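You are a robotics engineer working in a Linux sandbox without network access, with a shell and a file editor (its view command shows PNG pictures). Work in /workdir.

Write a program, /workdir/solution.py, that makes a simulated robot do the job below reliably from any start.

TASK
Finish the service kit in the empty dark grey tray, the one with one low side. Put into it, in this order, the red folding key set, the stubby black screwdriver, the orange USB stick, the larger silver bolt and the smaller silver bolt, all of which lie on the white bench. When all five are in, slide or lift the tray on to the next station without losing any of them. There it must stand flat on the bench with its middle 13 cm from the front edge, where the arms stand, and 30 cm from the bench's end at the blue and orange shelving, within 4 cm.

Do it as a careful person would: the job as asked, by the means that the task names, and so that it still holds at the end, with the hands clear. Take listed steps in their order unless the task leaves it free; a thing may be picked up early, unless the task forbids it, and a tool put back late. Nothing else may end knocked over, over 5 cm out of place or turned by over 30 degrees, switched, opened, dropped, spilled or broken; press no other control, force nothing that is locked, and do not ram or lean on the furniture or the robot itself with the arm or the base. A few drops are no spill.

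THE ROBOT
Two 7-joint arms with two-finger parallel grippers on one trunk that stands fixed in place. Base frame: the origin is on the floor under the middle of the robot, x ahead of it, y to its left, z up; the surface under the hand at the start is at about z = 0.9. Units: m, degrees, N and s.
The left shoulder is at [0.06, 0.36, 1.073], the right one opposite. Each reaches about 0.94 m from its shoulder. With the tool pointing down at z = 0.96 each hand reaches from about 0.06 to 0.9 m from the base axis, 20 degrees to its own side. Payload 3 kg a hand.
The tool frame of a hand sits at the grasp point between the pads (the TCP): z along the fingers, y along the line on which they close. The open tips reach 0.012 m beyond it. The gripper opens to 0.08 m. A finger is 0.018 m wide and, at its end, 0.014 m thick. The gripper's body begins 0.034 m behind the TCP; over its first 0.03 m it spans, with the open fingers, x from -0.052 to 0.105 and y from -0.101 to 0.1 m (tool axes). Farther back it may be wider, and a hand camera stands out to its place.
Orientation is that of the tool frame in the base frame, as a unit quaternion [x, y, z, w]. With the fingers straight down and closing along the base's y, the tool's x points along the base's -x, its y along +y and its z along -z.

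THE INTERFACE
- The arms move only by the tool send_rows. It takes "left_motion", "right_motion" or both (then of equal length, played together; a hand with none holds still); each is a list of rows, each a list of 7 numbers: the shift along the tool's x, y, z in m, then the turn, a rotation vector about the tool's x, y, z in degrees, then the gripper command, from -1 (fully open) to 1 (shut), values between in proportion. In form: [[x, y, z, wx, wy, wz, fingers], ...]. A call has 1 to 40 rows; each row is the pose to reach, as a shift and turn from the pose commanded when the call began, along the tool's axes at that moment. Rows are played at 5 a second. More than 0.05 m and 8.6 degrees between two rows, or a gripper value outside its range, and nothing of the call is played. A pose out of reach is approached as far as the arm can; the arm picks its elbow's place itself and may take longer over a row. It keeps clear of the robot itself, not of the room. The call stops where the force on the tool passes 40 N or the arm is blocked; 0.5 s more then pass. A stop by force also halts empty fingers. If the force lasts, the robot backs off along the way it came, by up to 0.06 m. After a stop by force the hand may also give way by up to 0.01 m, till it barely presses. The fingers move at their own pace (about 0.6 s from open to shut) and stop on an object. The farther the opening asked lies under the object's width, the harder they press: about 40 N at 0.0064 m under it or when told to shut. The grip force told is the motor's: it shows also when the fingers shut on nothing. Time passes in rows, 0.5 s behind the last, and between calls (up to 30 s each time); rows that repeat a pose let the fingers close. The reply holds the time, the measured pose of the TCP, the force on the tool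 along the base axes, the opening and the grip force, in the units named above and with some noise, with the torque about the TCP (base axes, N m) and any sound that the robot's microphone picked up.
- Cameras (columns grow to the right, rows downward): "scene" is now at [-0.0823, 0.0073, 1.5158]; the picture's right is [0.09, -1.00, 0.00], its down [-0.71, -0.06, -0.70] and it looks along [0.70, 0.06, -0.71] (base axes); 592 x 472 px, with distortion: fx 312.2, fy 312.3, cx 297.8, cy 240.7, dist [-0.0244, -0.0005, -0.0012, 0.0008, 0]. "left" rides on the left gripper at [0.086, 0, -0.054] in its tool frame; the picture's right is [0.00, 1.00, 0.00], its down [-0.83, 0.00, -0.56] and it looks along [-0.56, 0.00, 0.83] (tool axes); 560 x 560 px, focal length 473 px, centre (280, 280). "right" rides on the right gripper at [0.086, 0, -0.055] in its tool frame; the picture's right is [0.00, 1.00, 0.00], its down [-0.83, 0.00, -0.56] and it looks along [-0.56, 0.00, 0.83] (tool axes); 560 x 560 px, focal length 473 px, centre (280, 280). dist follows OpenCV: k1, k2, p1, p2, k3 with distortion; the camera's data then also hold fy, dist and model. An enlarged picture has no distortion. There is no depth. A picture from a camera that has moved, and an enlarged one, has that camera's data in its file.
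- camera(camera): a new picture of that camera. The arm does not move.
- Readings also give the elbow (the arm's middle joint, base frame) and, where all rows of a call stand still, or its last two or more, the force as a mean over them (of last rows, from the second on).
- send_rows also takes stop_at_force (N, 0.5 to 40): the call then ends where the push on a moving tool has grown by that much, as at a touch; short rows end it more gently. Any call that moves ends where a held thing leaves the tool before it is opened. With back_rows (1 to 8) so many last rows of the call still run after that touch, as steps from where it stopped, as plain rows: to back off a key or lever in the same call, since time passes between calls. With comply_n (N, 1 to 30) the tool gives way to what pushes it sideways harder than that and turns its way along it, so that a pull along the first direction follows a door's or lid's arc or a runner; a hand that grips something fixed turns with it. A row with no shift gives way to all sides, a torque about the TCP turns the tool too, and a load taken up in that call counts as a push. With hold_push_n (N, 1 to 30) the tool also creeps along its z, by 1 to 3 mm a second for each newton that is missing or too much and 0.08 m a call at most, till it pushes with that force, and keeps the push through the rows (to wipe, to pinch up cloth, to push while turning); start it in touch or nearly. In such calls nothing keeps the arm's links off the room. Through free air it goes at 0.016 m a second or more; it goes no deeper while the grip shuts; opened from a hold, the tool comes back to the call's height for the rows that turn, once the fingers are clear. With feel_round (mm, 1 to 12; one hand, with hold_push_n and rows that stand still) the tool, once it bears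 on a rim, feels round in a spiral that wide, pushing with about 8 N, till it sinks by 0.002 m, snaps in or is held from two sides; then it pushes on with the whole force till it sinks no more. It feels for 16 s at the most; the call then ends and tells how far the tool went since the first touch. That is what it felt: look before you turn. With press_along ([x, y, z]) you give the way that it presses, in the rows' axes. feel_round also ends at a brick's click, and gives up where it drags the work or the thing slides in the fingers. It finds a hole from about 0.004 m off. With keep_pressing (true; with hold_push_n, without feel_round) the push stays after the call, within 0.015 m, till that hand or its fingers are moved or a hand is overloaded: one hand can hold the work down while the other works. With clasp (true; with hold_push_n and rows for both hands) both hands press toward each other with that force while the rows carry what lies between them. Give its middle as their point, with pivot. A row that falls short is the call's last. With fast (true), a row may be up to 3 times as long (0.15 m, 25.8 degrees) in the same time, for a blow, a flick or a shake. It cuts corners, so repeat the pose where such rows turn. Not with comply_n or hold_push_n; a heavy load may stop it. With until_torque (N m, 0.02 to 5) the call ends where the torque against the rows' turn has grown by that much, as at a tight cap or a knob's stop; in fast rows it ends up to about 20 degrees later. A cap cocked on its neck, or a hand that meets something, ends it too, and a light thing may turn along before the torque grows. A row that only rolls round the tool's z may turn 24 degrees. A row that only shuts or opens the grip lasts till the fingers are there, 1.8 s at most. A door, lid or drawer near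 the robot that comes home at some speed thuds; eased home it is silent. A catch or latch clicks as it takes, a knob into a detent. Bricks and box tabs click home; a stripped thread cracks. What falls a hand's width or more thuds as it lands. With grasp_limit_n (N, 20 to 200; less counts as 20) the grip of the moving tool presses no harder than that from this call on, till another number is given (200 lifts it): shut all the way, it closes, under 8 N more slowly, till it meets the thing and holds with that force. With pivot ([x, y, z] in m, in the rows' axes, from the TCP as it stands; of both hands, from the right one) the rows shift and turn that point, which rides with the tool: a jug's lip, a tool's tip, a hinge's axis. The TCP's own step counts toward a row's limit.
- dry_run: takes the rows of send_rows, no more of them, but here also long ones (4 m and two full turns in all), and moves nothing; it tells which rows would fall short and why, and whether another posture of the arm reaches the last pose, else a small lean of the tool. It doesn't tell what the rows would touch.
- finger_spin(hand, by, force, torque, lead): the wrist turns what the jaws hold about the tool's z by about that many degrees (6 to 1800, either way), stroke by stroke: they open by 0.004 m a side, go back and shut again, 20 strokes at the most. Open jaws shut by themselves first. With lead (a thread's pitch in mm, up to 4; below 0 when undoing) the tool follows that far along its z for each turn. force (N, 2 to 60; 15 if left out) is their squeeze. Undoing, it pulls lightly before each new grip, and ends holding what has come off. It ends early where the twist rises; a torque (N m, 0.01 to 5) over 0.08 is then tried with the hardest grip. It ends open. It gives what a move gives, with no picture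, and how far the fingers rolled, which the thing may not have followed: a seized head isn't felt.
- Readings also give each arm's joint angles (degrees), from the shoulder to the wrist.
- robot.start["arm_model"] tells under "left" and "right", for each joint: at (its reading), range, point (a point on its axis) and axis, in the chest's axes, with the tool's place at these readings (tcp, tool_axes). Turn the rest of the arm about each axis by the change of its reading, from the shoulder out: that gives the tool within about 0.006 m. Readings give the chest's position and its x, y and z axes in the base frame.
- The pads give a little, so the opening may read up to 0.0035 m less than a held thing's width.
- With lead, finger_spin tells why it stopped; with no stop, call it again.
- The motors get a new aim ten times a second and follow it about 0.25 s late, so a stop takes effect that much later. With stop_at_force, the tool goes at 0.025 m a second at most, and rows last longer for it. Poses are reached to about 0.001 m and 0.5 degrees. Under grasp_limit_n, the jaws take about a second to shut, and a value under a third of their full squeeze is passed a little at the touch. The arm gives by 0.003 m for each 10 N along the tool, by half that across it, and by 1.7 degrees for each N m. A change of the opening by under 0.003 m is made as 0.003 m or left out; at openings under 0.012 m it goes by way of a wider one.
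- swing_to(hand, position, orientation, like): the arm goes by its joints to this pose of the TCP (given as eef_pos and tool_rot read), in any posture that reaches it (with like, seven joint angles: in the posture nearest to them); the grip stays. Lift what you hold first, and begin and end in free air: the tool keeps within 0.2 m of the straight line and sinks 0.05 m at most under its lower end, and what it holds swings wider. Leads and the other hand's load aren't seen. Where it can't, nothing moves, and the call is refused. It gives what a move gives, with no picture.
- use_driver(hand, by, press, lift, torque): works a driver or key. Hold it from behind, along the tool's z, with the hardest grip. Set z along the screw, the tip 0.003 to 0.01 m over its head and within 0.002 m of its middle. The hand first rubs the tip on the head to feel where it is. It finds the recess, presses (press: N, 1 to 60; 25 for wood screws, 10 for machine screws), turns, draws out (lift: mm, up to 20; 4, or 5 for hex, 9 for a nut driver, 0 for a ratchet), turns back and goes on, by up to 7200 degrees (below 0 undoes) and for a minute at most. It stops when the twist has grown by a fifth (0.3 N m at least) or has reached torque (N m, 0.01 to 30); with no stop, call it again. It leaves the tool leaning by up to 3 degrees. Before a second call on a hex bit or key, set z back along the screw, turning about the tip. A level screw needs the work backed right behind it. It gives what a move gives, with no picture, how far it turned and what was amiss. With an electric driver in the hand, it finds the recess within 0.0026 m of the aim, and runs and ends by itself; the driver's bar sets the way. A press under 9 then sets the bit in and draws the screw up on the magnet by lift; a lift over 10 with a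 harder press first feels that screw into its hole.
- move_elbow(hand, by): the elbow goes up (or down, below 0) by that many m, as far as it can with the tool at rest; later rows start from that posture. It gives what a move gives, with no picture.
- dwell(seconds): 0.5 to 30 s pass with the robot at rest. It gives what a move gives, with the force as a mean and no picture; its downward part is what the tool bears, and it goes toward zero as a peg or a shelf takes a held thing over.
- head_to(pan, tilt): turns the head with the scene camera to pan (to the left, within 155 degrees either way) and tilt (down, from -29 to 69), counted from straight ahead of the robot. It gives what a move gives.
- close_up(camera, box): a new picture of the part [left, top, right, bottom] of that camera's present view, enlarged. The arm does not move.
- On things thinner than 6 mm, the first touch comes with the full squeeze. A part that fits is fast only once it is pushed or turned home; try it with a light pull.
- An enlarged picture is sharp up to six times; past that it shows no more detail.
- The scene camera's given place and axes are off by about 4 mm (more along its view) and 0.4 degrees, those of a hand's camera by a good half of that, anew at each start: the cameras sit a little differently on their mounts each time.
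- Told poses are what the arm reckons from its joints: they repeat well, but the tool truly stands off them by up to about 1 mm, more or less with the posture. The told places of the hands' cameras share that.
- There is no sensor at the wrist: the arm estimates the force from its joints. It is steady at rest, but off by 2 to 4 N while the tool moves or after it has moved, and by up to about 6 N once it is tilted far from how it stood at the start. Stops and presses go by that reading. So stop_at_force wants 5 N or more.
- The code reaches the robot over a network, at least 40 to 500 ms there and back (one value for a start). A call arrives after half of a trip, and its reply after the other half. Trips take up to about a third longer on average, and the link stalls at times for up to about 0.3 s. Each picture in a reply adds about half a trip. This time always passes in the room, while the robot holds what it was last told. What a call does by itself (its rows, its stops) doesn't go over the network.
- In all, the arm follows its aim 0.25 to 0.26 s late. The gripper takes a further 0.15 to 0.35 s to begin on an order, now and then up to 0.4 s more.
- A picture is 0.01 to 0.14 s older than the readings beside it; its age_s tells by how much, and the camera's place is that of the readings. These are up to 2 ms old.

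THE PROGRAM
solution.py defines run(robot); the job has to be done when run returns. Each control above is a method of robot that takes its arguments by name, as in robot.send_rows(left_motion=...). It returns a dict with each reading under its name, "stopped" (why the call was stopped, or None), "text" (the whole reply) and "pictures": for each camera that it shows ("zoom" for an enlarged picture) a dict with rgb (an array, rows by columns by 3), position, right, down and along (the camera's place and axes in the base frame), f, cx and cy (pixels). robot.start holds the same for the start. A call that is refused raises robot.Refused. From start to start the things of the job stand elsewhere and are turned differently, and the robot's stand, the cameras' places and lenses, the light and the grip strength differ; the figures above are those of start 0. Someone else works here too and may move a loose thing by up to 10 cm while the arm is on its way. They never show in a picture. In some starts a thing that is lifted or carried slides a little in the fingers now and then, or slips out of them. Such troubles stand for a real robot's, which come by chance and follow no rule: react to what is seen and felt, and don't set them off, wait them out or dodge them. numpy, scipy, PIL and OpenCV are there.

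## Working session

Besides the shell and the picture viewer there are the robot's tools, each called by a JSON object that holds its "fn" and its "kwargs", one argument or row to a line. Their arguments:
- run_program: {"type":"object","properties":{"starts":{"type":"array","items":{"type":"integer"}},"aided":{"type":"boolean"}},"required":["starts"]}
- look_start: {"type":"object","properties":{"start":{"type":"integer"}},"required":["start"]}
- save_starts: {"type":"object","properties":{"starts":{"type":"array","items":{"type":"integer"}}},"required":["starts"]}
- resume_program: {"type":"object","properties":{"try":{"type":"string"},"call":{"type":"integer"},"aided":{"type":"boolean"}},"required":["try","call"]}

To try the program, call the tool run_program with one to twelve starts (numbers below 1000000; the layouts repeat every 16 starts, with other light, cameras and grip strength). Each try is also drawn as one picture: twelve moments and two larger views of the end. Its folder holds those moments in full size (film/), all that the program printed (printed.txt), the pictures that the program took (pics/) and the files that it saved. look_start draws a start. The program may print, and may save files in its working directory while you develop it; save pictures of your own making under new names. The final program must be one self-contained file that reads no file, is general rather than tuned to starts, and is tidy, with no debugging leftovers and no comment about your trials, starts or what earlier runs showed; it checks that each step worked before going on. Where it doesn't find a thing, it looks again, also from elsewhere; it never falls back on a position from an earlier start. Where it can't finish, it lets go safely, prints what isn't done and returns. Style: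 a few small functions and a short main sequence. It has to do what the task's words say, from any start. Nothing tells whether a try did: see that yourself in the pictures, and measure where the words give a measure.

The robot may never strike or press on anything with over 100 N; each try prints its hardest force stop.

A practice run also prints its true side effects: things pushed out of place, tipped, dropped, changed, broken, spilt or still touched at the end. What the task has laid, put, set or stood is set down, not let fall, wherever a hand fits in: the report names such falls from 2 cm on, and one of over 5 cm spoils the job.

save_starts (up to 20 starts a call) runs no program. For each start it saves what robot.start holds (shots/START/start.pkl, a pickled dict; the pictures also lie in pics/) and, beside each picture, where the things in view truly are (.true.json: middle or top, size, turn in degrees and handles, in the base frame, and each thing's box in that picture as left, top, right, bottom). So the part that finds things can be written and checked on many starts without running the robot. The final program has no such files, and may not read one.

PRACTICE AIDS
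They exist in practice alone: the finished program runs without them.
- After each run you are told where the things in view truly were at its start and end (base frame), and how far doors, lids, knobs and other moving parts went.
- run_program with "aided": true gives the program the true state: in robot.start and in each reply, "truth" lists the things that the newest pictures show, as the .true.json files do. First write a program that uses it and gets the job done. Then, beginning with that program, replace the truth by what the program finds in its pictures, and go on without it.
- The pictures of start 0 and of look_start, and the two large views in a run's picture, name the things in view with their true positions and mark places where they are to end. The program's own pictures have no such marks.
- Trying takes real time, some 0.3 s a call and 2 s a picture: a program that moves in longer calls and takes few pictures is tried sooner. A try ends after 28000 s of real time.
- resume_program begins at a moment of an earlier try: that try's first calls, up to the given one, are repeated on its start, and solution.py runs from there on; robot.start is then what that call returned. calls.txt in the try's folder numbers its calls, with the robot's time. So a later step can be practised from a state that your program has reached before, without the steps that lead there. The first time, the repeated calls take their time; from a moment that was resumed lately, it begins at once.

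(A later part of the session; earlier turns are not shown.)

View /tmp/m1.png

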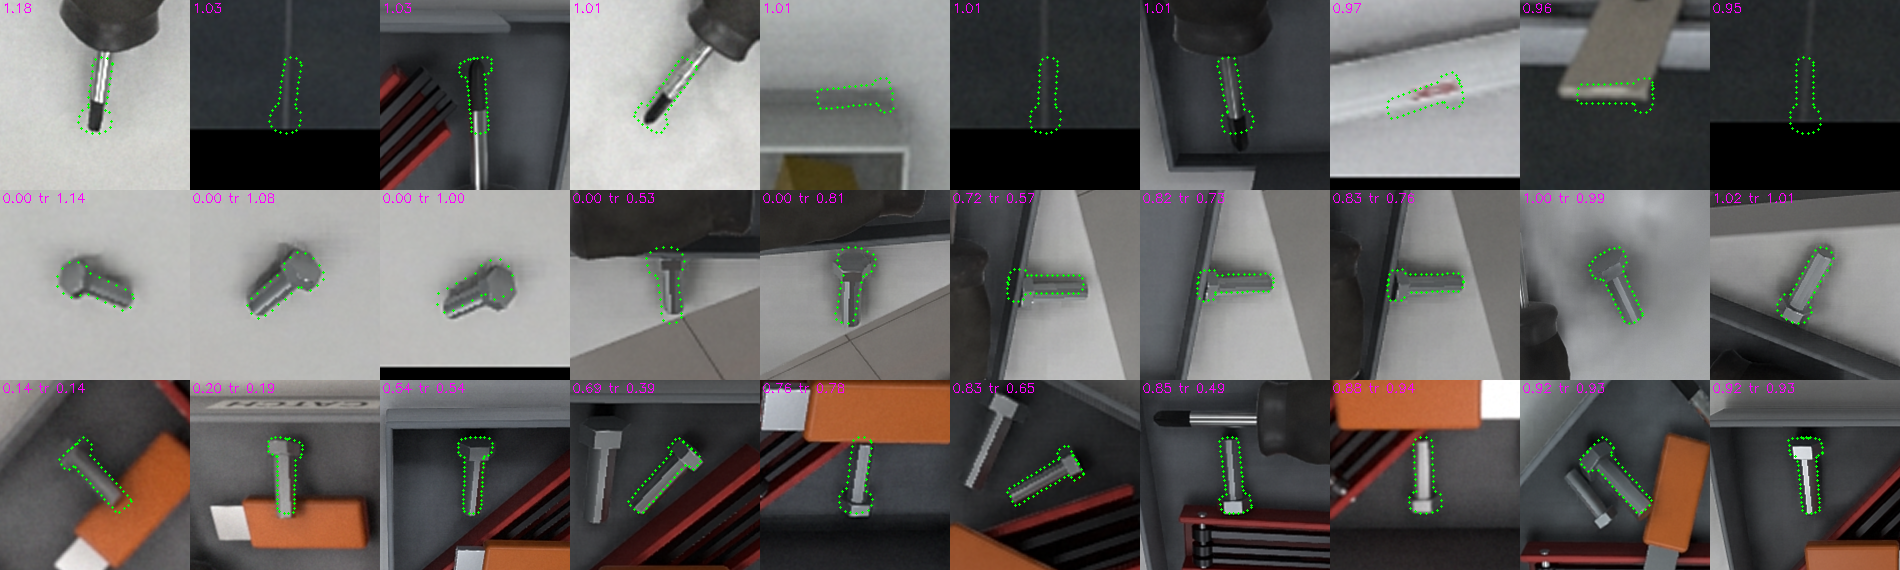

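```bash
cd /workdir; wc -l dev/main.py; sed -n 1,420p dev/main.py
```

```text
732 dev/main.py
"""Pack five things into the grey tray, then slide the tray on to the next station.

The hand cameras find each thing by fitting its outline. Grasps and places are chosen on a height map.
Lengths are in m and angles in rad. A pose is (x, y, yaw) on the bench; heights count from the bench top.
"""
from dataclasses import dataclass
from functools import cache
from itertools import product

import cv2
import numpy as np
from scipy.spatial.transform import Rotation

MM, DEG = 0.001, np.pi / 180
BENCH_Z = 0.9
STATION = (0.13, -0.30)                 # from the bench's front corner at the shelving
FLOOR = 2.5 * MM                        # the tray's floor
INNER = np.array([65.5, 55]) * MM       # half the tray's inside
TIP = 12 * MM                           # fingertips beyond the TCP
CAMERA = (0.086, 0, -0.054)             # in the tool frame
CARRY, HOVER = 46 * MM, 85 * MM         # a carried thing's underside, the TCP before a grasp
SURE = 0.85                             # the least score of a sighting
MARGINS = (1, 3, 5, 7)                  # clearances weighed by the planners, in mm
MAP_ORIGIN, MAP_SHAPE = np.array([0.2, -0.9]), (900, 1700)      # the height map has 1 mm cells


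class GiveUp(Exception):
    """The job cannot be finished."""


# ---- things

@dataclass(eq=False)
class Thing:
    """A shape model and where the thing was last seen. The lists are in mm and degrees, in the thing's own axes."""
    name: str
    paint: str          # what tells it from its surroundings
    parts: list         # u0, u1, v0, v1, z0, z1, mirrored in v; the first is the main body
    holds: list         # u, v, turn and width of each grasp, the best first
    tips: tuple         # height of the fingertips in a grasp, and how much higher still holds
    spot: tuple = ()    # u, |v| and turn of its place in the tray
    bevel: float = 0    # above 0 for parts that are round about u
    pose: np.ndarray = None
    base: float = 0.0
    seen: bool = False  # in the latest look

    def __post_init__(self):
        self.parts = np.array([(u0, u1, *sides, z0, z1) for u0, u1, v0, v1, z0, z1 in self.parts
                               for sides in ([(v0, v1), (-v1, -v0)] if v0 else [(-v1, v1)])]) * MM
        self.size = abs(self.parts[:, :2]).max()
        self.outline = np.vstack([corners(*part[:4]) for part in self.parts])


def make_things():
    tray = Thing('tray', 'grey', [(-67.5, 67.5, 0, 56.5, 0, 2.5), (-67.5, -65.5, 0, 56.5, 0, 32), (65.5, 67.5, 0, 56.5, 0, 11.5),
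                                  (-67.5, 39, 55, 56.5, 0, 32), (39, 67.5, 55, 56.5, 0, 11.5)],
                 [(-66.5, 0, 90, 10), (-5, 55.7, 0, 10), (-5, -55.7, 0, 10)], (21, 5))
    kit = [Thing('key set', 'red', [(-47.5, 47.5, 0, 13, 0, 2), (-47.5, 47.5, 11, 13.5, 0, 16), (-40, 53.5, 0, 9, 9, 14)],
                 [(0, 0, 0, 27), (-15, 0, 0, 27), (15, 0, 0, 27)], (3, 7), (-20, 0, 90)),
           Thing('screwdriver', 'black', [(-25, 25, 0, 13.5, 2.5, 29.5), (-25, 9.5, 0, 17, 0, 33), (25, 64, 0, 2.7, 13, 18.5)],
                 [(-7, 0, 0, 34), (-2, 0, 0, 34)], (10, 4), (44, 20, 90), bevel=5),
           Thing('USB stick', 'orange', [(-20.2, 20.2, 0, 8.6, 0.5, 7.5), (20.2, 33, 0, 6, 2, 6)],
                 [(0, 0, 0, 18), (9, 0, 0, 18), (-9, 0, 0, 18), (6.5, 0, 90, 54)], (1.5, 4), (-9, 0, 0)),
           Thing('larger bolt', 'metal', [(-15.2, 15.2, 0, 4, 1, 9), (-15.2, -9.8, 0, 7, 0, 12.5)],
                 [(-8, 0, 0, 15), (-15, 0, 0, 15), (0, 0, 90, 31)], (1.5, 3), (-4, 35, 90), bevel=0.3),
           Thing('smaller bolt', 'metal', [(-12, 12, 0, 3, 0.7, 6.7), (-12, -8, 0, 5.4, 0, 9.6)],
                 [(-5.5, 0, 0, 11.5), (-12, 0, 0, 11.5), (0, 0, 90, 25)], (1.5, 2.5), (-4, 35, 90), bevel=0.3)]
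    return tray, kit


# ---- geometry

def spin(xy, yaw):
    xy, c, s = np.asarray(xy, float), np.cos(yaw), np.sin(yaw)
    return np.stack([c * xy[..., 0] - s * xy[..., 1], s * xy[..., 0] + c * xy[..., 1]], -1)


def to_world(pose, xy):
    return spin(xy, pose[2]) + pose[:2]


def to_local(pose, xy):
    return spin(np.asarray(xy) - pose[:2], -pose[2])


def compose(frame, pose):
    return np.array([*to_world(frame, pose[:2]), frame[2] + pose[2]])


def at_height(xy, z):
    return np.concatenate([xy, np.zeros(np.shape(xy)[:-1] + (1,)) + z], -1)


def place(poses, points):
    """A thing's points (n, 3) in the base frame, for one pose or for each of many."""
    poses = np.asarray(poses)[..., None, :]
    return at_height(spin(points[:, :2], poses[..., 2]) + poses[..., :2], points[:, 2:])


def wrap(angle):
    return (angle + np.pi) % (2 * np.pi) - np.pi


def length(vectors):
    return np.linalg.norm(vectors, axis=-1)


def mesh(*axes):
    return np.stack(np.meshgrid(*axes, indexing='ij'), -1)


def grid(*axes):
    return mesh(*axes).reshape(-1, len(axes))


def corners(u0, u1, v0, v1):
    return np.array([(u0, v0), (u1, v0), (u1, v1), (u0, v1)])


def solids(thing):
    """The corner points of each of a thing's parts."""
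    section = spin((1, 0), np.arange(12) * 30 * DEG) if thing.bevel else corners(-1, 1, -1, 1)
    for u0, u1, v0, v1, z0, z1 in thing.parts:
        middle, half = np.array([v0 + v1, z0 + z1 + 2 * thing.base]) / 2, np.array([v1 - v0, z1 - z0]) / 2
        cut = min(thing.bevel * MM, half[0] / 2)
        yield np.array([(u, *(middle + point * (half - less))) for point in section
                        for u, less in ((u0, cut), (u0 + cut, 0), (u1 - cut, 0), (u1, cut))])


def tool_rotation(yaw, lean=0.0, roll=0.0):
    return Rotation.from_euler('ZYX', [yaw, np.pi + lean, roll])


# ---- seeing

def ramp(values, low, high):
    return np.float32(np.clip((values - low) / (high - low), 0, 1))


def blurred(image, sigma):
    return cv2.GaussianBlur(image, (0, 0), sigma)


def morph(image, operation, size):
    return cv2.morphologyEx(np.float32(image), operation, np.ones((int(size) | 1,) * 2))


def sample(image, pixels):
    return cv2.remap(image, np.float32(pixels), None, cv2.INTER_LINEAR)


class View:
    """A hand camera's picture in white-balanced log colours, with its projection."""

    def __init__(self, picture, opening):
        rgb = blurred(np.float32(picture['rgb']), 0.7) + 8
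        self.colour = np.float32(np.log(rgb / np.percentile(rgb, 90, axis=(0, 1))))
        self.dark = -self.colour.mean(-1)
        self.origin = np.array(picture['position']) - (0, 0, BENCH_Z)
        self.axes = np.array([picture[axis] for axis in ('right', 'down', 'along')])
        self.focal, self.centre = picture['f'], np.array([picture['cx'], picture['cy']]) - 0.5
        self.scale = self.focal / self.origin[2]
        down, right = np.moveaxis(mesh(*map(np.arange, self.dark.shape)) - self.centre[::-1], -1, 0) / self.focal
        self.clear = np.float32((down < 0.24) | (abs(right) < 4.6 * opening - 0.04))      # not behind a finger
        self.edges, self.paint = cache(self.edges), cache(self.paint)

    def project(self, points):
        seen = (points - self.origin) @ self.axes.T
        return seen[..., :2] / np.maximum(seen[..., 2:], 0.01) * self.focal + self.centre

    def edges(self, blur):
        """Edge directions as doubled angles, of length 1 where there is contrast."""
        smooth = blurred(self.colour, 0.7 * blur)
        slope = (cv2.Sobel(smooth, -1, 1, 0) + 1j * cv2.Sobel(smooth, -1, 0, 1)) * blur / 8
        field = (slope ** 2).mean(-1) / ((abs(slope) ** 2).mean(-1) + 0.04 ** 2)
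        return np.float32(np.dstack([field.real, field.imag]))

    def paint(self, kind):
        """How much each pixel looks like a kind of surface, from 0 to 1."""
        red, green, blue = np.moveaxis(self.colour, -1, 0)
        warmth = blurred(red - blue, 1.2)       # the tray's grey is bluish, the screwdriver's black brownish
        if kind == 'white':
            return ramp(self.dark, 0.5, 0.15)
        if kind == 'grey':
            return morph(ramp(self.dark, 0.2, 0.45) * ramp(warmth, 0, -0.035), cv2.MORPH_CLOSE, 35 * MM * self.scale)
        if kind == 'black':
            return ramp(self.dark, 0.6, 1) * ramp(warmth, -0.045, -0.01) * ramp(warmth, 0.3, 0.18)
        if kind == 'red':
            return morph(ramp(red - green - 2 * abs(green - blue), 0.1, 0.3), cv2.MORPH_CLOSE, 10 * MM * self.scale)
        if kind == 'orange':
            return ramp(np.minimum(red - green, green - blue), 0.2, 0.35)
        blur = max(1, 0.45 * MM * self.scale)       # metal shows as fine detail, which soft shadows lack
        detail = blurred(abs(blurred(self.dark, 0.6 * blur) - blurred(self.dark, 1.8 * blur)), blur)
        grain = np.percentile(detail, 40) * np.exp(0.6 * np.maximum(blurred(self.dark, 3 * blur), 0))
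        return morph(ramp(detail - 1.5 * grain, 0.006, 0.02), cv2.MORPH_CLOSE, 4 * blur)

    def uncovered(self, things, margin, floor=False):
        """Which pixels are neither behind a finger nor near one of the things; the tray's floor counts only if asked."""
        cover = np.zeros_like(self.clear)
        for thing in things:
            for solid in list(solids(thing))[thing.name == 'tray' and not floor:]:
                cv2.fillConvexPoly(cover, cv2.convexHull(np.int32(self.project(place(thing.pose, solid)))), 1)
        return self.clear * (1 - morph(cover, cv2.MORPH_DILATE, 2 * margin * self.scale))

    def match(self, kind, poses, points, normals, blur):
        """Score outlines from 0 to 2: edges along them, and the paint inside but not outside."""
        pixels, paint, blur = self.project(place(poses, points)), self.paint(kind), max(1, blur * self.scale)
        doubled = np.column_stack([normals[:, 0] ** 2 - normals[:, 1] ** 2, 2 * normals.prod(1)])
        edge = (sample(self.edges(round(blur)), pixels) * doubled).sum(-1)
        step = sample(paint, pixels - normals * (blur + 1)) - sample(paint, pixels + normals * (3 * blur + 1))
        return (edge + step).mean(-1)


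def silhouette(view, thing, pose):
    """Points on a thing's outline as the camera sees it, and their outward normals in the picture."""
    points, normals, hulls = [], [], []
    for solid in solids(thing):
        solid = solid[cv2.convexHull(np.float32(view.project(place(pose, solid))), returnPoints=False)[:, 0]]
        hull = view.project(place(pose, solid))
        sides = np.roll(hull, -1, 0) - hull
        outward, ends = sides[:, ::-1] * (1, -1) / length(sides)[:, None], np.append(0, length(sides).cumsum())
        at = np.interp(np.arange(0.5, ends[-1], min(thing.size / 14, 3 * MM) * view.scale), ends, range(len(ends)))
        side, share = np.int32(at), at[:, None] % 1
        points.append(solid[side] * (1 - share) + np.roll(solid, -1, 0)[side] * share)
        normals.append(outward[side])
        hulls.append((hull, outward))
    points, normals = np.vstack(points), np.vstack(normals)
    beyond = view.project(place(pose, points)) + 0.5 * normals
    free = np.all([(((beyond[:, None] - hull) * outward).sum(-1) > 0).any(1) for hull, outward in hulls], 0)
    return points[free], normals[free]


def fit(view, thing, pose, least=0.75):
    """Refine a pose from coarse to fine; the score is 0 unless that share of the outline is in view."""
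    steps = grid(*[np.arange(-3, 4) / 2] * 3) * (1, 1, 1 / thing.size)
    for scale in np.geomspace(thing.size / 9, max(thing.size / 70, 0.5 * MM), 5):
        points, normals = silhouette(view, thing, pose)
        seen = sample(view.clear, view.project(place([pose], points)))[0] > 0.99
        if seen.mean() < least:
            return 0, pose
        poses = pose + steps * scale
        scores = view.match(thing.paint, poses, points[seen], normals[seen], scale)
        pose = poses[scores.argmax()]
    return scores.max() * (silvery(view, view.project(place([pose], points)), normals) if thing.paint == 'metal' else 1), pose


def silvery(view, outline, normals):
    """A bolt has the same ground all round it, which a mere edge hasn't, and it isn't black."""
    ground = sample(view.colour - 9, outline + normals * 4 * MM * view.scale)[0] + 9
    level = np.median(ground, 0)
    even = np.mean((abs((ground - level).mean(1)) < 0.25) & (np.ptp(ground - level, axis=1) < 0.1))
    black = np.mean(sample(view.dark, outline - normals * 2 * MM * view.scale) + level.mean() > 0.9)
    return min(1, 0.15 + even) * min(1, 1.1 - black)


def candidates(view, thing, others, bench):
    """Poses where a patch of the thing's paint and size stands out from its surroundings."""
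    cell, lonely = (1 * MM, 3) if thing.paint == 'metal' else (2 * MM, 1)
    span = np.arange(-view.origin[2], view.origin[2], cell)
    places = mesh(span, span) + view.origin[:2] - view.axes[2, :2] * view.origin[2] / view.axes[2, 2]
    paint = sample(view.paint(thing.paint) * view.uncovered(others, 2 * MM), view.project(at_height(places, thing.parts[:, 5].max() / 2)))
    reach = int((1.7 * thing.size + 8 * MM) / cell)
    offsets = mesh(*[np.arange(-reach, reach + 1) * cell] * 2)
    yaws, scores = np.arange(0, 180, 12) * DEG, []
    for yaw in yaws:
        outside = (abs(spin(offsets, -yaw)) - thing.parts[0, [1, 3]]).max(-1)
        body, ring = np.float32(outside < 0), np.float32((outside > 5 * MM) & (outside < 7 * MM + 0.2 * thing.size))
        scores.append(cv2.filter2D(paint, -1, body / body.sum() - lonely * ring / ring.sum(), borderType=cv2.BORDER_CONSTANT))
    best = np.max(scores, 0) * (to_local(bench, places) * (1, -1) > 0).all(-1)
    for _ in range(2 + lonely):
        peak = np.unravel_index(best.argmax(), best.shape)
        if best[peak] < 0.25:
            return
        yield np.array([*places[peak], yaws[np.argmax([score[peak] for score in scores])]])
        best[length(places - places[peak]) < 0.7 * thing.size] = 0


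def search(view, thing, others, bench):
    turns = (0, 90, 180, 270) if thing.name == 'tray' else (0, 180)
    return [fit(view, thing, pose + (0, 0, turn * DEG)) for pose in candidates(view, thing, others, bench) for turn in turns]


def find_corner(view):
    """The pose of the bench's front corner at the shelving, or None."""
    along = np.arange(10, 160, 8) * MM
    points = np.vstack([grid([0], -along, [0]), grid(along, [0], [0])])
    normals = np.repeat([(-1, 0, 0), (0, 1, 0)], len(along), 0) @ view.axes[:2].T
    pose = at_height(view.origin[:2], 0)
    for step, count in ((6 * MM, 35), (2 * MM, 5), (0.7 * MM, 5)):
        span = np.arange(-count, count + 1) * step
        poses = pose + grid(span, span, np.arange(-2, 3) * step / 0.15)
        scores = view.match('white', poses, points, normals / length(normals)[:, None], step)
        pose = poses[scores.argmax()]
    return pose if scores.max() > 1.1 else None


def clutter(view, things, cells):
    """Cautious heights, at the map's cells, of whatever else the view shows: large black bodies count as tall."""
    other = np.float32((view.paint('metal') > 0.9) | (view.dark > 0.8) | (np.ptp(view.colour, axis=-1) > 0.25))
    other = morph(other * view.uncovered(things, 10 * MM, floor=True), cv2.MORPH_OPEN, 3)
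    tall = morph(morph(other * (view.dark > 0.9), cv2.MORPH_OPEN, 20 * MM * view.scale), cv2.MORPH_DILATE, 0.1 * view.scale)
    return sample(other * (30 + 55 * tall) * MM, view.project(at_height(cells, 0)))


# ---- arms

class Arm:
    """One arm. Its angles are the yaw, lean and roll of the tool, all 0 with the fingers straight down."""

    def __init__(self, robot, name):
        self.robot, self.name, self.state = robot, name, robot.start
        self.side = 1 if name == 'left' else -1
        self.shoulder = np.add(robot.start['chest position'], robot.start['arm_model'][name]['point'][0]) - (0, 0, BENCH_Z)
        self.opening, self.angles, self.finger_edges = self.width, self.measured_angles(), 0

    @property
    def position(self):
        return np.array(self.state[f'{self.name}_eef_pos']) - (0, 0, BENCH_Z)

    @property
    def rotation(self):
        return Rotation.from_quat(self.state[f'{self.name}_tool_rot'])

    @property
    def width(self):
        return self.state[f'{self.name}_grip_width']

    def measured_angles(self):
        yaw, lean, roll = (self.rotation * tool_rotation(0).inv()).as_euler('ZYX')
        return self.unwound(self.position, (yaw, lean, -roll))

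    def bearing(self, point):
        return np.arctan2(point[1] - self.shoulder[1], point[0] - self.shoulder[0])

    def unwound(self, point, angles):
        """The same angles, with the yaw inside the wrist's range."""
        middle = self.bearing(point) - self.side * 45 * DEG
        return np.array([middle + wrap(angles[0] - middle), *angles[1:]])

    def twist(self, point, yaw):
        return abs(wrap(yaw - self.bearing(point) + self.side * 5 * DEG))

    def reaches(self, point, angles):
        axis = tool_rotation(*angles).apply((0, 0, 1))
        flange = np.asarray(point) - 0.207 * axis - self.shoulder
        along = flange @ axis
        stretch = np.hypot(length(flange - along * axis) - 0.088, along)
        return 0.3 < stretch < 0.708 and -190 * DEG < self.side * (self.unwound(point, angles)[0] - self.bearing(point)) < 100 * DEG

    def move(self, point=None, angles=None, opening=None, step=0.04, rest=1, **options):
        """Go straight to a pose; False if a touch or a slip stopped the move."""
        start, first = self.position, self.measured_angles()
        point = start if point is None else np.asarray(point, float)
        self.angles = self.unwound(point, self.angles if angles is None else angles)
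        self.opening = self.opening if opening is None else opening
        count = max(length(point - start) / step, abs(self.angles - first).sum() / (7.5 * DEG))
        shares, grip = np.linspace(0, 1, int(count) + 2)[1:], float(np.clip(1 - self.opening / 0.04, -1, 1))
        back = self.rotation.inv()
        rows = [[*back.apply(share * (point - start)).tolist(),
                 *(back * tool_rotation(*(first + share * (self.angles - first)))).as_rotvec(degrees=True).tolist(), grip]
                for share in [*shares, *[1] * rest]]
        self.state = self.robot.send_rows(**{f'{self.name}_motion': rows[:40]}, **options)
        if self.state['stopped']:
            return False
        return len(shares) <= 40 or self.move(point, step=step, rest=rest, **options)

    def rise(self, height, **options):
        return self.position[2] > height - 5 * MM or self.move(at_height(self.position[:2], height), **options)

    def lower(self, point):
        """Go down gently; False if something was touched on the way."""
        return self.move(point, step=3 * MM, stop_at_force=7)

    def travel(self, point, angles, opening):
        """Take the empty hand to a pose, turning it nearer the body where the reach demands that."""
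        self.rise(HOVER)
        start, first, angles = self.position, self.angles, self.unwound(point, angles)
        if not all(self.reaches(start + s * (point - start), first + s * (angles - first)) for s in np.linspace(0.1, 0.9, 9)):
            near = at_height(self.shoulder[:2] + spin((0.55, 0), self.bearing((start + point) / 2)), 0.2)
            self.move(near, rest=0)
            self.move(near, angles, rest=0)
        if not self.move(point, angles, opening):
            raise GiveUp(f'the {self.name} arm was stopped in free air')

    def release(self):
        self.move(opening=max(self.width + 6 * MM, 14 * MM), rest=2)
        self.rise(self.position[2] + 0.04, step=0.012, rest=0)

    def look(self):
        """Take a picture; where the open fingertips show in it corrects the camera's place."""
        view = View(self.robot.camera(camera=self.name)['pictures'][self.name], self.width)
        if self.width > 0.079:
            self.finger_edges = self.finger_edges + view.edges(2)[..., 0]
        if np.ndim(self.finger_edges):
            fronts = grid([6.6], [-48, -46, -44, -42, 42, 44, 46, 48], [12])
            pads = grid([-7, -6, -5, -4], [-39, 39], [12])
            points = self.position + self.rotation.apply(np.vstack([fronts, pads]) * MM)
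            shifts = grid(*[np.arange(-28, 29) * 0.25 * MM] * 2) @ view.axes[:2]
            scores = sample(self.finger_edges, view.project(points - shifts[:, None])) @ np.repeat([-1, 1], 8)
            view.origin += shifts[scores > scores.max() - 0.05 * abs(scores.max())].mean(0)
        return view


# ---- planning

def hand_points(opening):
    """Points on the lower side of the fingers, the gripper's body and the camera, in the tool frame."""
    profile = np.array([(-opening / MM / 6, 12), (0, 12), (4.7, 12), (9.3, 12), (14, 12), (16, -3), (21, -15), (26, -24)]) * MM
    fingers = [(x, side * (opening / 2 + y), z) for side in (-1, 1) for x in np.linspace(-9, 9, 5) * MM for y, z in profile]
    body = grid(np.linspace(-32, 32, 3), np.linspace(-102, 102, 13), [-34]) * MM
    return np.vstack([fingers, body, grid((-52, 70, 88, 105), (-20, 0, 20), [-36]) * MM])


def underside(thing):
    return np.vstack([grid(np.linspace(u0, u1, int((u1 - u0) / (4 * MM)) + 2), np.linspace(v0, v1, 3), [z0])
                      for u0, u1, v0, v1, z0, _ in thing.parts])


class Relief:
    """The heights of everything but one thing, widened by each of the margins."""
```

```bash
cd /workdir; sed -n 420,1000p dev/main.py
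```

```text
    """The heights of everything but one thing, widened by each of the margins."""

    def __init__(self, job, without):
        heights = job.clutter.copy()
        for thing in job.known(without):
            for part in thing.parts:
                cells = np.int32(np.round((to_world(thing.pose, corners(*part[:4])) - MAP_ORIGIN) / MM))
                np.maximum(heights, cv2.fillConvexPoly(np.zeros_like(heights), cells[:, ::-1], thing.base + part[5]), out=heights)
        self.layers = np.stack([cv2.dilate(heights, cv2.getStructuringElement(cv2.MORPH_ELLIPSE, (2 * margin + 1,) * 2))
                                for margin in MARGINS])

    def lift(self, points):
        """How far a set of points has to be raised to stay clear, for each margin."""
        cell = np.clip(np.int32(np.round((points[..., :2] - MAP_ORIGIN) / MM)), 0, np.array(MAP_SHAPE) - 1)
        return np.maximum((self.layers[:, cell[..., 0], cell[..., 1]] - points[..., 2]).max(-1), 0)


@dataclass
class Grasp:
    cost: float
    key: tuple
    arm: Arm
    point: np.ndarray
    angles: np.ndarray
    opening: float
    depth: float            # from the TCP down to the thing's underside
    held: np.ndarray        # the thing's pose under the hand


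def plan_grasp(job, thing, aim, tried):
    """The roomiest and most upright grasp, preferably by an arm that also reaches the aim."""
    relief, best = Relief(job, thing), None
    tips, slack = np.array(thing.tips) * MM
    skews, rolls = ((0,), (0,)) if thing is job.tray else ((0, -15, 15), (0, -8, 8, -15, 15))
    for key in product(job.arms, range(len(thing.holds)), (0, 180), skews, (0, -10, 10, -20, 20, -30, 30), rolls):
        arm, rank, flip, skew, lean, roll = key
        u, v, turn, width = thing.holds[rank]
        angles = np.array([thing.pose[2] / DEG + turn + flip + skew, lean, roll]) * DEG
        cost = (1.2 * rank + 0.25 * abs(skew) + 0.15 * abs(lean) + 0.2 * abs(roll) + 4 * tried.count(key)
                + 6 * (length(aim - arm.shoulder[:2]) > 0.745) + 1.2 * arm.twist(aim if thing is job.tray else thing.pose, angles[0])
                + 0.3 * abs(wrap(angles - arm.angles)).sum() + 2 * length(thing.pose[:2] - arm.position[:2])) * MM
        if best and cost > best.cost:
            continue
        rotation, opening = tool_rotation(*angles), (width + 12 + 0.3 * abs(skew)) * MM
        point = at_height(to_world(thing.pose, (u * MM, v * MM)) - rotation.apply((0, 0, TIP / 2))[:2], thing.base + tips + TIP)
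        if not (arm.reaches(point, angles) and arm.reaches(at_height(point[:2], HOVER), angles)):
            continue
        lift = relief.lift(point + rotation.apply(hand_points(opening)) - (0, 0, 1.2 * MM))
        cost += lift.mean() + 5 * max(lift[0] - slack, 0)
        if not best or cost < best.cost:
            held = compose((0, 0, -(turn + flip) * DEG), (-u * MM, -v * MM, 0))
            held[:2] += spin(rotation.apply((0, 0, TIP / 2))[:2], -angles[0])
            point[2] += min(lift[0], slack)
            best = Grasp(cost, key, arm, point, angles, opening, point[2] - thing.base, held)
    if not best:
        raise GiveUp(f'the {thing.name} is out of reach')
    return best


def plan_slot(job, thing, grasp):
    """The hand's pose that sets the held thing down best in the tray, or None if this grasp can't."""
    tray, arm, relief, best = job.tray, grasp.arm, Relief(job, thing), (np.inf, None, 0)
    hand = tool_rotation(0, *grasp.angles[1:]).apply(hand_points(arm.width + 6 * MM)) + (0, 0, grasp.depth)
    points = np.vstack([place(grasp.held, underside(thing)), hand]) + (0, 0, FLOOR)
    spots = grid(np.arange(-60, 61, 1.5), np.arange(-51, 52, 1.5)) * MM
    for turn in np.arange(0, 360, 15) * DEG:
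        yaw = turn - grasp.held[2]
        room = (INNER - abs(spots[:, None] + spin(to_world(grasp.held, thing.outline), yaw))).min((1, 2))
        fits = room > 2 * MM
        if arm.twist(tray.pose, tray.pose[2] + yaw) > 92 * DEG or not fits.any():
            continue
        poses = at_height(to_world(tray.pose, spots[fits]), tray.pose[2] + yaw)
        lift = relief.lift(place(poses, points))
        u, v = (spots[fits] + spin(grasp.held[:2], yaw)).T
        astray = np.hypot(u - thing.spot[0] * MM, abs(v) - thing.spot[1] * MM) + 2 * thing.size * abs(np.sin(turn - thing.spot[2] * DEG))
        costs = lift.mean(0) + 0.25 * astray + np.maximum(4.5 * MM - room[fits], 0)
        i = costs.argmin()
        if costs[i] < best[0] and arm.reaches(at_height(poses[i, :2], HOVER), (poses[i, 2], *grasp.angles[1:])):
            best = (costs[i], poses[i], lift[1, i])
    return None if best[2] > 4 * MM and grasp.angles[1:].any() else best[1]


def plan_rest(job, thing, grasp):
    """The hand's pose that sets the held thing down on a free part of the bench between the arms."""
    arm, relief = grasp.arm, Relief(job, thing)
    spots = grid(job.bench[0] + np.arange(0.1, 0.3, 0.02), np.arange(-0.4, 0.41, 0.02))
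    around = at_height(spin(grid(np.arange(0, 0.085, 0.005), [0])[:, None], np.arange(0, 360, 6) * DEG).reshape(-1, 2), 0)
    costs = 20 * relief.lift(at_height(spots, 0)[:, None] + around)[-1] + length(spots - (job.bench[0], 0))
    for spot in spots[costs.argsort()]:
        yaw = grasp.angles[0] + arm.bearing(spot) - arm.bearing(grasp.point)
        if arm.reaches(at_height(spot, HOVER), (yaw, *grasp.angles[1:])):
            return at_height(spot, yaw)
    return at_height(grasp.point[:2], grasp.angles[0])


# ---- the job

class Job:
    def __init__(self, robot):
        self.arms = self.left, self.right = Arm(robot, 'left'), Arm(robot, 'right')
        self.tray, self.kit = make_things()
        self.things = [self.tray, *self.kit]
        self.bench = self.clutter = None

    def known(self, without=None):
        return [thing for thing in self.things if thing.pose is not None and thing is not without]

    def packed(self, thing):
        if thing is self.tray or thing.pose is None or self.tray.pose is None:
            return False
        return (abs(to_local(self.tray.pose, to_world(thing.pose, thing.outline))) < INNER + 5 * MM).all()

    def update(self, thing, pose):
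        """Note a thing's new pose; the tray takes its contents along."""
        for other in filter(self.packed, self.kit if thing is self.tray else ()):
            other.pose = compose(pose, at_height(to_local(thing.pose, other.pose[:2]), other.pose[2] - thing.pose[2]))
        thing.pose = pose
        thing.base = FLOOR if self.packed(thing) else 0

    def park(self, arm):
        if arm.side * arm.position[1] < 0.45 or arm.position[2] < 0.2:
            arm.travel(np.array([0.38, arm.side * 0.52, 0.3]), (0, 0, 0), 0.08)

    def use(self, arm):
        self.park(self.right if arm is self.left else self.left)

    def view(self, target, distance, arm=None, yaw=0):
        """Look at a place on the bench from as nearly above it as an arm gets."""
        nearest = self.left if target[1] > 0 else self.right
        sight = CAMERA + distance * np.array([-np.sin(28 * DEG), 0, np.cos(28 * DEG)])
        for (arm, yaw), lean in product([(arm or nearest, yaw), (nearest, nearest.bearing(target))], (28, 14, 0, -15)):
            angles = (yaw, lean * DEG, 0)
            point = at_height(target[:2], 0) - tool_rotation(*angles).apply(sight)
            if arm.reaches(point, angles):
                break
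        self.use(arm)
        arm.travel(point, angles, 0.08)
        return arm.look()

    def study(self, views, wanted):
        """Follow every thing that is still where it was; search the views for the wanted ones."""
        for thing in self.things:
            found = [(0, None)]
            for view in views:
                if thing.pose is not None:
                    score, pose = fit(view, thing, thing.pose)
                    found.append((score + 0.15, pose))
                if thing in wanted:
                    found += search(view, thing, [] if thing is self.tray else self.known(thing), self.bench)
            score, pose = max(found, key=lambda sighting: sighting[0])
            thing.seen = score > SURE
            if thing.seen:
                self.update(thing, pose)

    def survey(self, shift=0.0):
        """Look along the bench for its corner, for the things and for what stands in the way."""
        views = []
        for x, y in (0.5, 0.55), (0.45, 0.68), (0.45, 0.42):
            if self.bench is None:
                views.append(self.view((x, y), 0.43))
                self.bench = find_corner(views[-1])
        if self.bench is None:
            raise GiveUp("the bench's corner was not found")
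        views += [self.view(to_world(self.bench, (0.16 + shift, shift - along)), 0.43) for along in np.arange(0.3, 1.2, 0.2)]
        self.study(views, self.things)
        cells = mesh(*map(np.arange, MAP_SHAPE)) * MM + MAP_ORIGIN
        self.clutter = np.max([clutter(view, self.known(), cells) for view in views], 0)
        self.clutter *= (to_local(self.bench, cells) * (1, -1) > 0.03).all(-1)

    def find(self, thing, arm=None, yaw=0, also=()):
        """Look closely at a thing; if it isn't there, from higher up and then along the whole bench."""
        for attempt in range(4):
            if thing.pose is not None:
                self.study([self.view(thing.pose, 0.19 + 1.2 * thing.size, arm, yaw)], [thing, *also])
                if thing.seen:
                    return True
            if attempt == 0 and thing.pose is not None:
                self.study([self.view(thing.pose, 0.4)], [thing])
            if attempt < 3 and not thing.seen:
                self.survey(0.05 * attempt)
        return False

    def insist(self, thing, *how, **more):
        if not self.find(thing, *how, **more):
            raise GiveUp(f'the {thing.name} was not found')

    def holds_other_bolt(self, thing, width):
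        """The grip's width tells the bolts apart; if they were mixed up, put that right."""
        bolts = [bolt for bolt in self.kit if bolt.paint == 'metal']
        felt = min(bolts, key=lambda bolt: abs(2 * np.append(bolt.parts[:, 3], bolt.size) - width - 0.7 * MM).min())
        if thing is not bolts[0] or felt is thing:
            return False
        thing.pose, felt.pose = felt.pose, thing.pose
        return True

    def pick(self, thing, aim, tried):
        """Look at a thing once more and grip it; the grasp, or None if that failed."""
        grasp = plan_grasp(self, thing, aim, tried)
        self.insist(thing, grasp.arm, grasp.angles[0])
        if self.packed(thing):
            return None
        grasp = plan_grasp(self, thing, aim, tried)
        arm = grasp.arm
        self.use(arm)
        arm.travel(at_height(grasp.point[:2], HOVER), grasp.angles, grasp.opening)
        if not (arm.move(grasp.point + (0, 0, 36 * MM), step=0.02) and arm.lower(grasp.point)):
            arm.move(arm.position + (0, 0, 1.5 * MM))
        arm.move(opening=0, rest=3)
        if arm.width > (1 if thing is self.tray else 4) * MM and not self.holds_other_bolt(thing, arm.width):
            return grasp
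        tried.append(grasp.key)
        arm.move(opening=grasp.opening, rest=2)
        arm.rise(HOVER, step=0.012)
        return None

    def set_down(self, grasp, pose, floor, depth):
        """Carry the held thing, which hangs that deep under the TCP, low to a pose and lower it; False if it slipped out."""
        arm = grasp.arm
        if not (arm.rise(depth + CARRY, step=0.012) and arm.move(at_height(pose[:2], depth + CARRY), (pose[2], *grasp.angles[1:]), step=0.025)):
            return False
        arm.lower(at_height(pose[:2], min(depth, grasp.depth) + floor + 0.5 * MM))
        return arm.width > 4 * MM

    def put(self, thing, grasp):
        """Set the held thing down in the tray or, if that won't do, on the bench; True if it was let go in the tray."""
        arm = grasp.arm
        depth, slot = arm.position[2] - thing.base, plan_slot(self, thing, grasp)
        held = slot is None or self.set_down(grasp, slot, FLOOR, depth)
        inside = held and slot is not None and arm.position[2] - depth < FLOOR + 18 * MM
        if held and not inside:
            self.set_down(grasp, plan_rest(self, thing, grasp), 0, depth)
        self.update(thing, compose(at_height(arm.position[:2], arm.angles[0]), grasp.held))
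        arm.release()
        return inside

    def pack(self, thing):
        tried = []
        for _ in range(10):
            if thing.pose is None:
                self.insist(thing)
            grasp = self.pick(thing, self.tray.pose[:2], tried)
            if grasp:
                inside = self.put(thing, grasp)
                self.insist(self.tray, grasp.arm, grasp.arm.angles[0], also=[thing])
                if not (thing.seen or self.find(thing) or inside):
                    raise GiveUp(f'the {thing.name} was lost')
            if self.packed(thing):
                return
        raise GiveUp(f'the {thing.name} could not be put into the tray')

    def make_room(self, thing):
        """Nudge a long thing that lies across the tray toward its high end, with shut fingers."""
        tray, depth = self.tray, FLOOR + TIP + 2.5 * MM
        u, v = to_local(tray.pose, thing.pose[:2])
        start, end = to_world(tray.pose, [(u + 36 * MM, v), (44 * MM - INNER[0], v)])
        arm = min(self.arms, key=lambda arm: length(arm.position[:2] - start))
        yaw = min(tray.pose[2] + np.array([90, -90]) * DEG, key=lambda yaw: arm.twist(start, yaw))
        if abs(np.cos(thing.pose[2] - tray.pose[2])) > 0.4 or not -42 * MM < u < 10 * MM or not arm.reaches(at_height(start, depth), (yaw, 0, 0)):
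            return
        arm.travel(at_height(start, 0.055), (yaw, 0, 0), 0)
        if arm.lower(at_height(start, depth)):
            arm.move(at_height(end, depth), step=5 * MM)
            arm.move(at_height(end + 0.1 * (start - end), 0.05))
        self.insist(tray, arm, yaw, also=[thing])

    def slide(self):
        """Pinch a high wall of the tray and slide it to the station, as far as an arm reaches at a time."""
        tray, goal, tried = self.tray, to_world(self.bench, STATION), []
        for _ in range(8):
            if length(goal - tray.pose[:2]) < 0.012:
                return
            grasp = self.pick(tray, goal, tried)
            if grasp:
                arm, start, way = grasp.arm, grasp.arm.position, at_height(goal - tray.pose[:2], 0)
                share = max((s for s in np.linspace(0, 1, 21) if arm.reaches(start + s * way, grasp.angles)), default=0)
                arm.move(start + share * way, step=0.012)
                self.update(tray, tray.pose + at_height((arm.position - start)[:2], 0))
                arm.release()
                self.insist(tray, arm, arm.angles[0], also=self.kit)
        raise GiveUp('the tray could not be moved to the station')

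    def check(self):
        """Put back whatever is no longer in the tray."""
        for thing in self.kit:
            if not (thing.seen or self.find(thing)):
                print(f'The {thing.name} was let go in the tray but cannot be seen there.')
            if not self.packed(thing):
                self.pack(thing)

    def let_go(self):
        for arm in self.arms:
            if arm.opening == 0 and arm.width > 1 * MM:
                arm.lower(at_height(arm.position[:2], TIP + 2 * MM))
                arm.release()
            arm.rise(0.15)


def run(robot):
    job = Job(robot)
    try:
        job.survey()
        job.insist(job.tray)
        for thing in job.kit:
            job.pack(thing)
            if thing is job.kit[0]:
                job.make_room(thing)
        job.slide()
        job.check()
        print('Done: the five things are in the tray, and the tray is at the station.')
    except (GiveUp, robot.Refused) as trouble:
        missing = ', '.join(thing.name for thing in job.kit if not job.packed(thing)) or 'nothing'
        print(f'Not done: {trouble}. Not in the tray: {missing}. The tray may not be at the station.')
        job.let_go()
```

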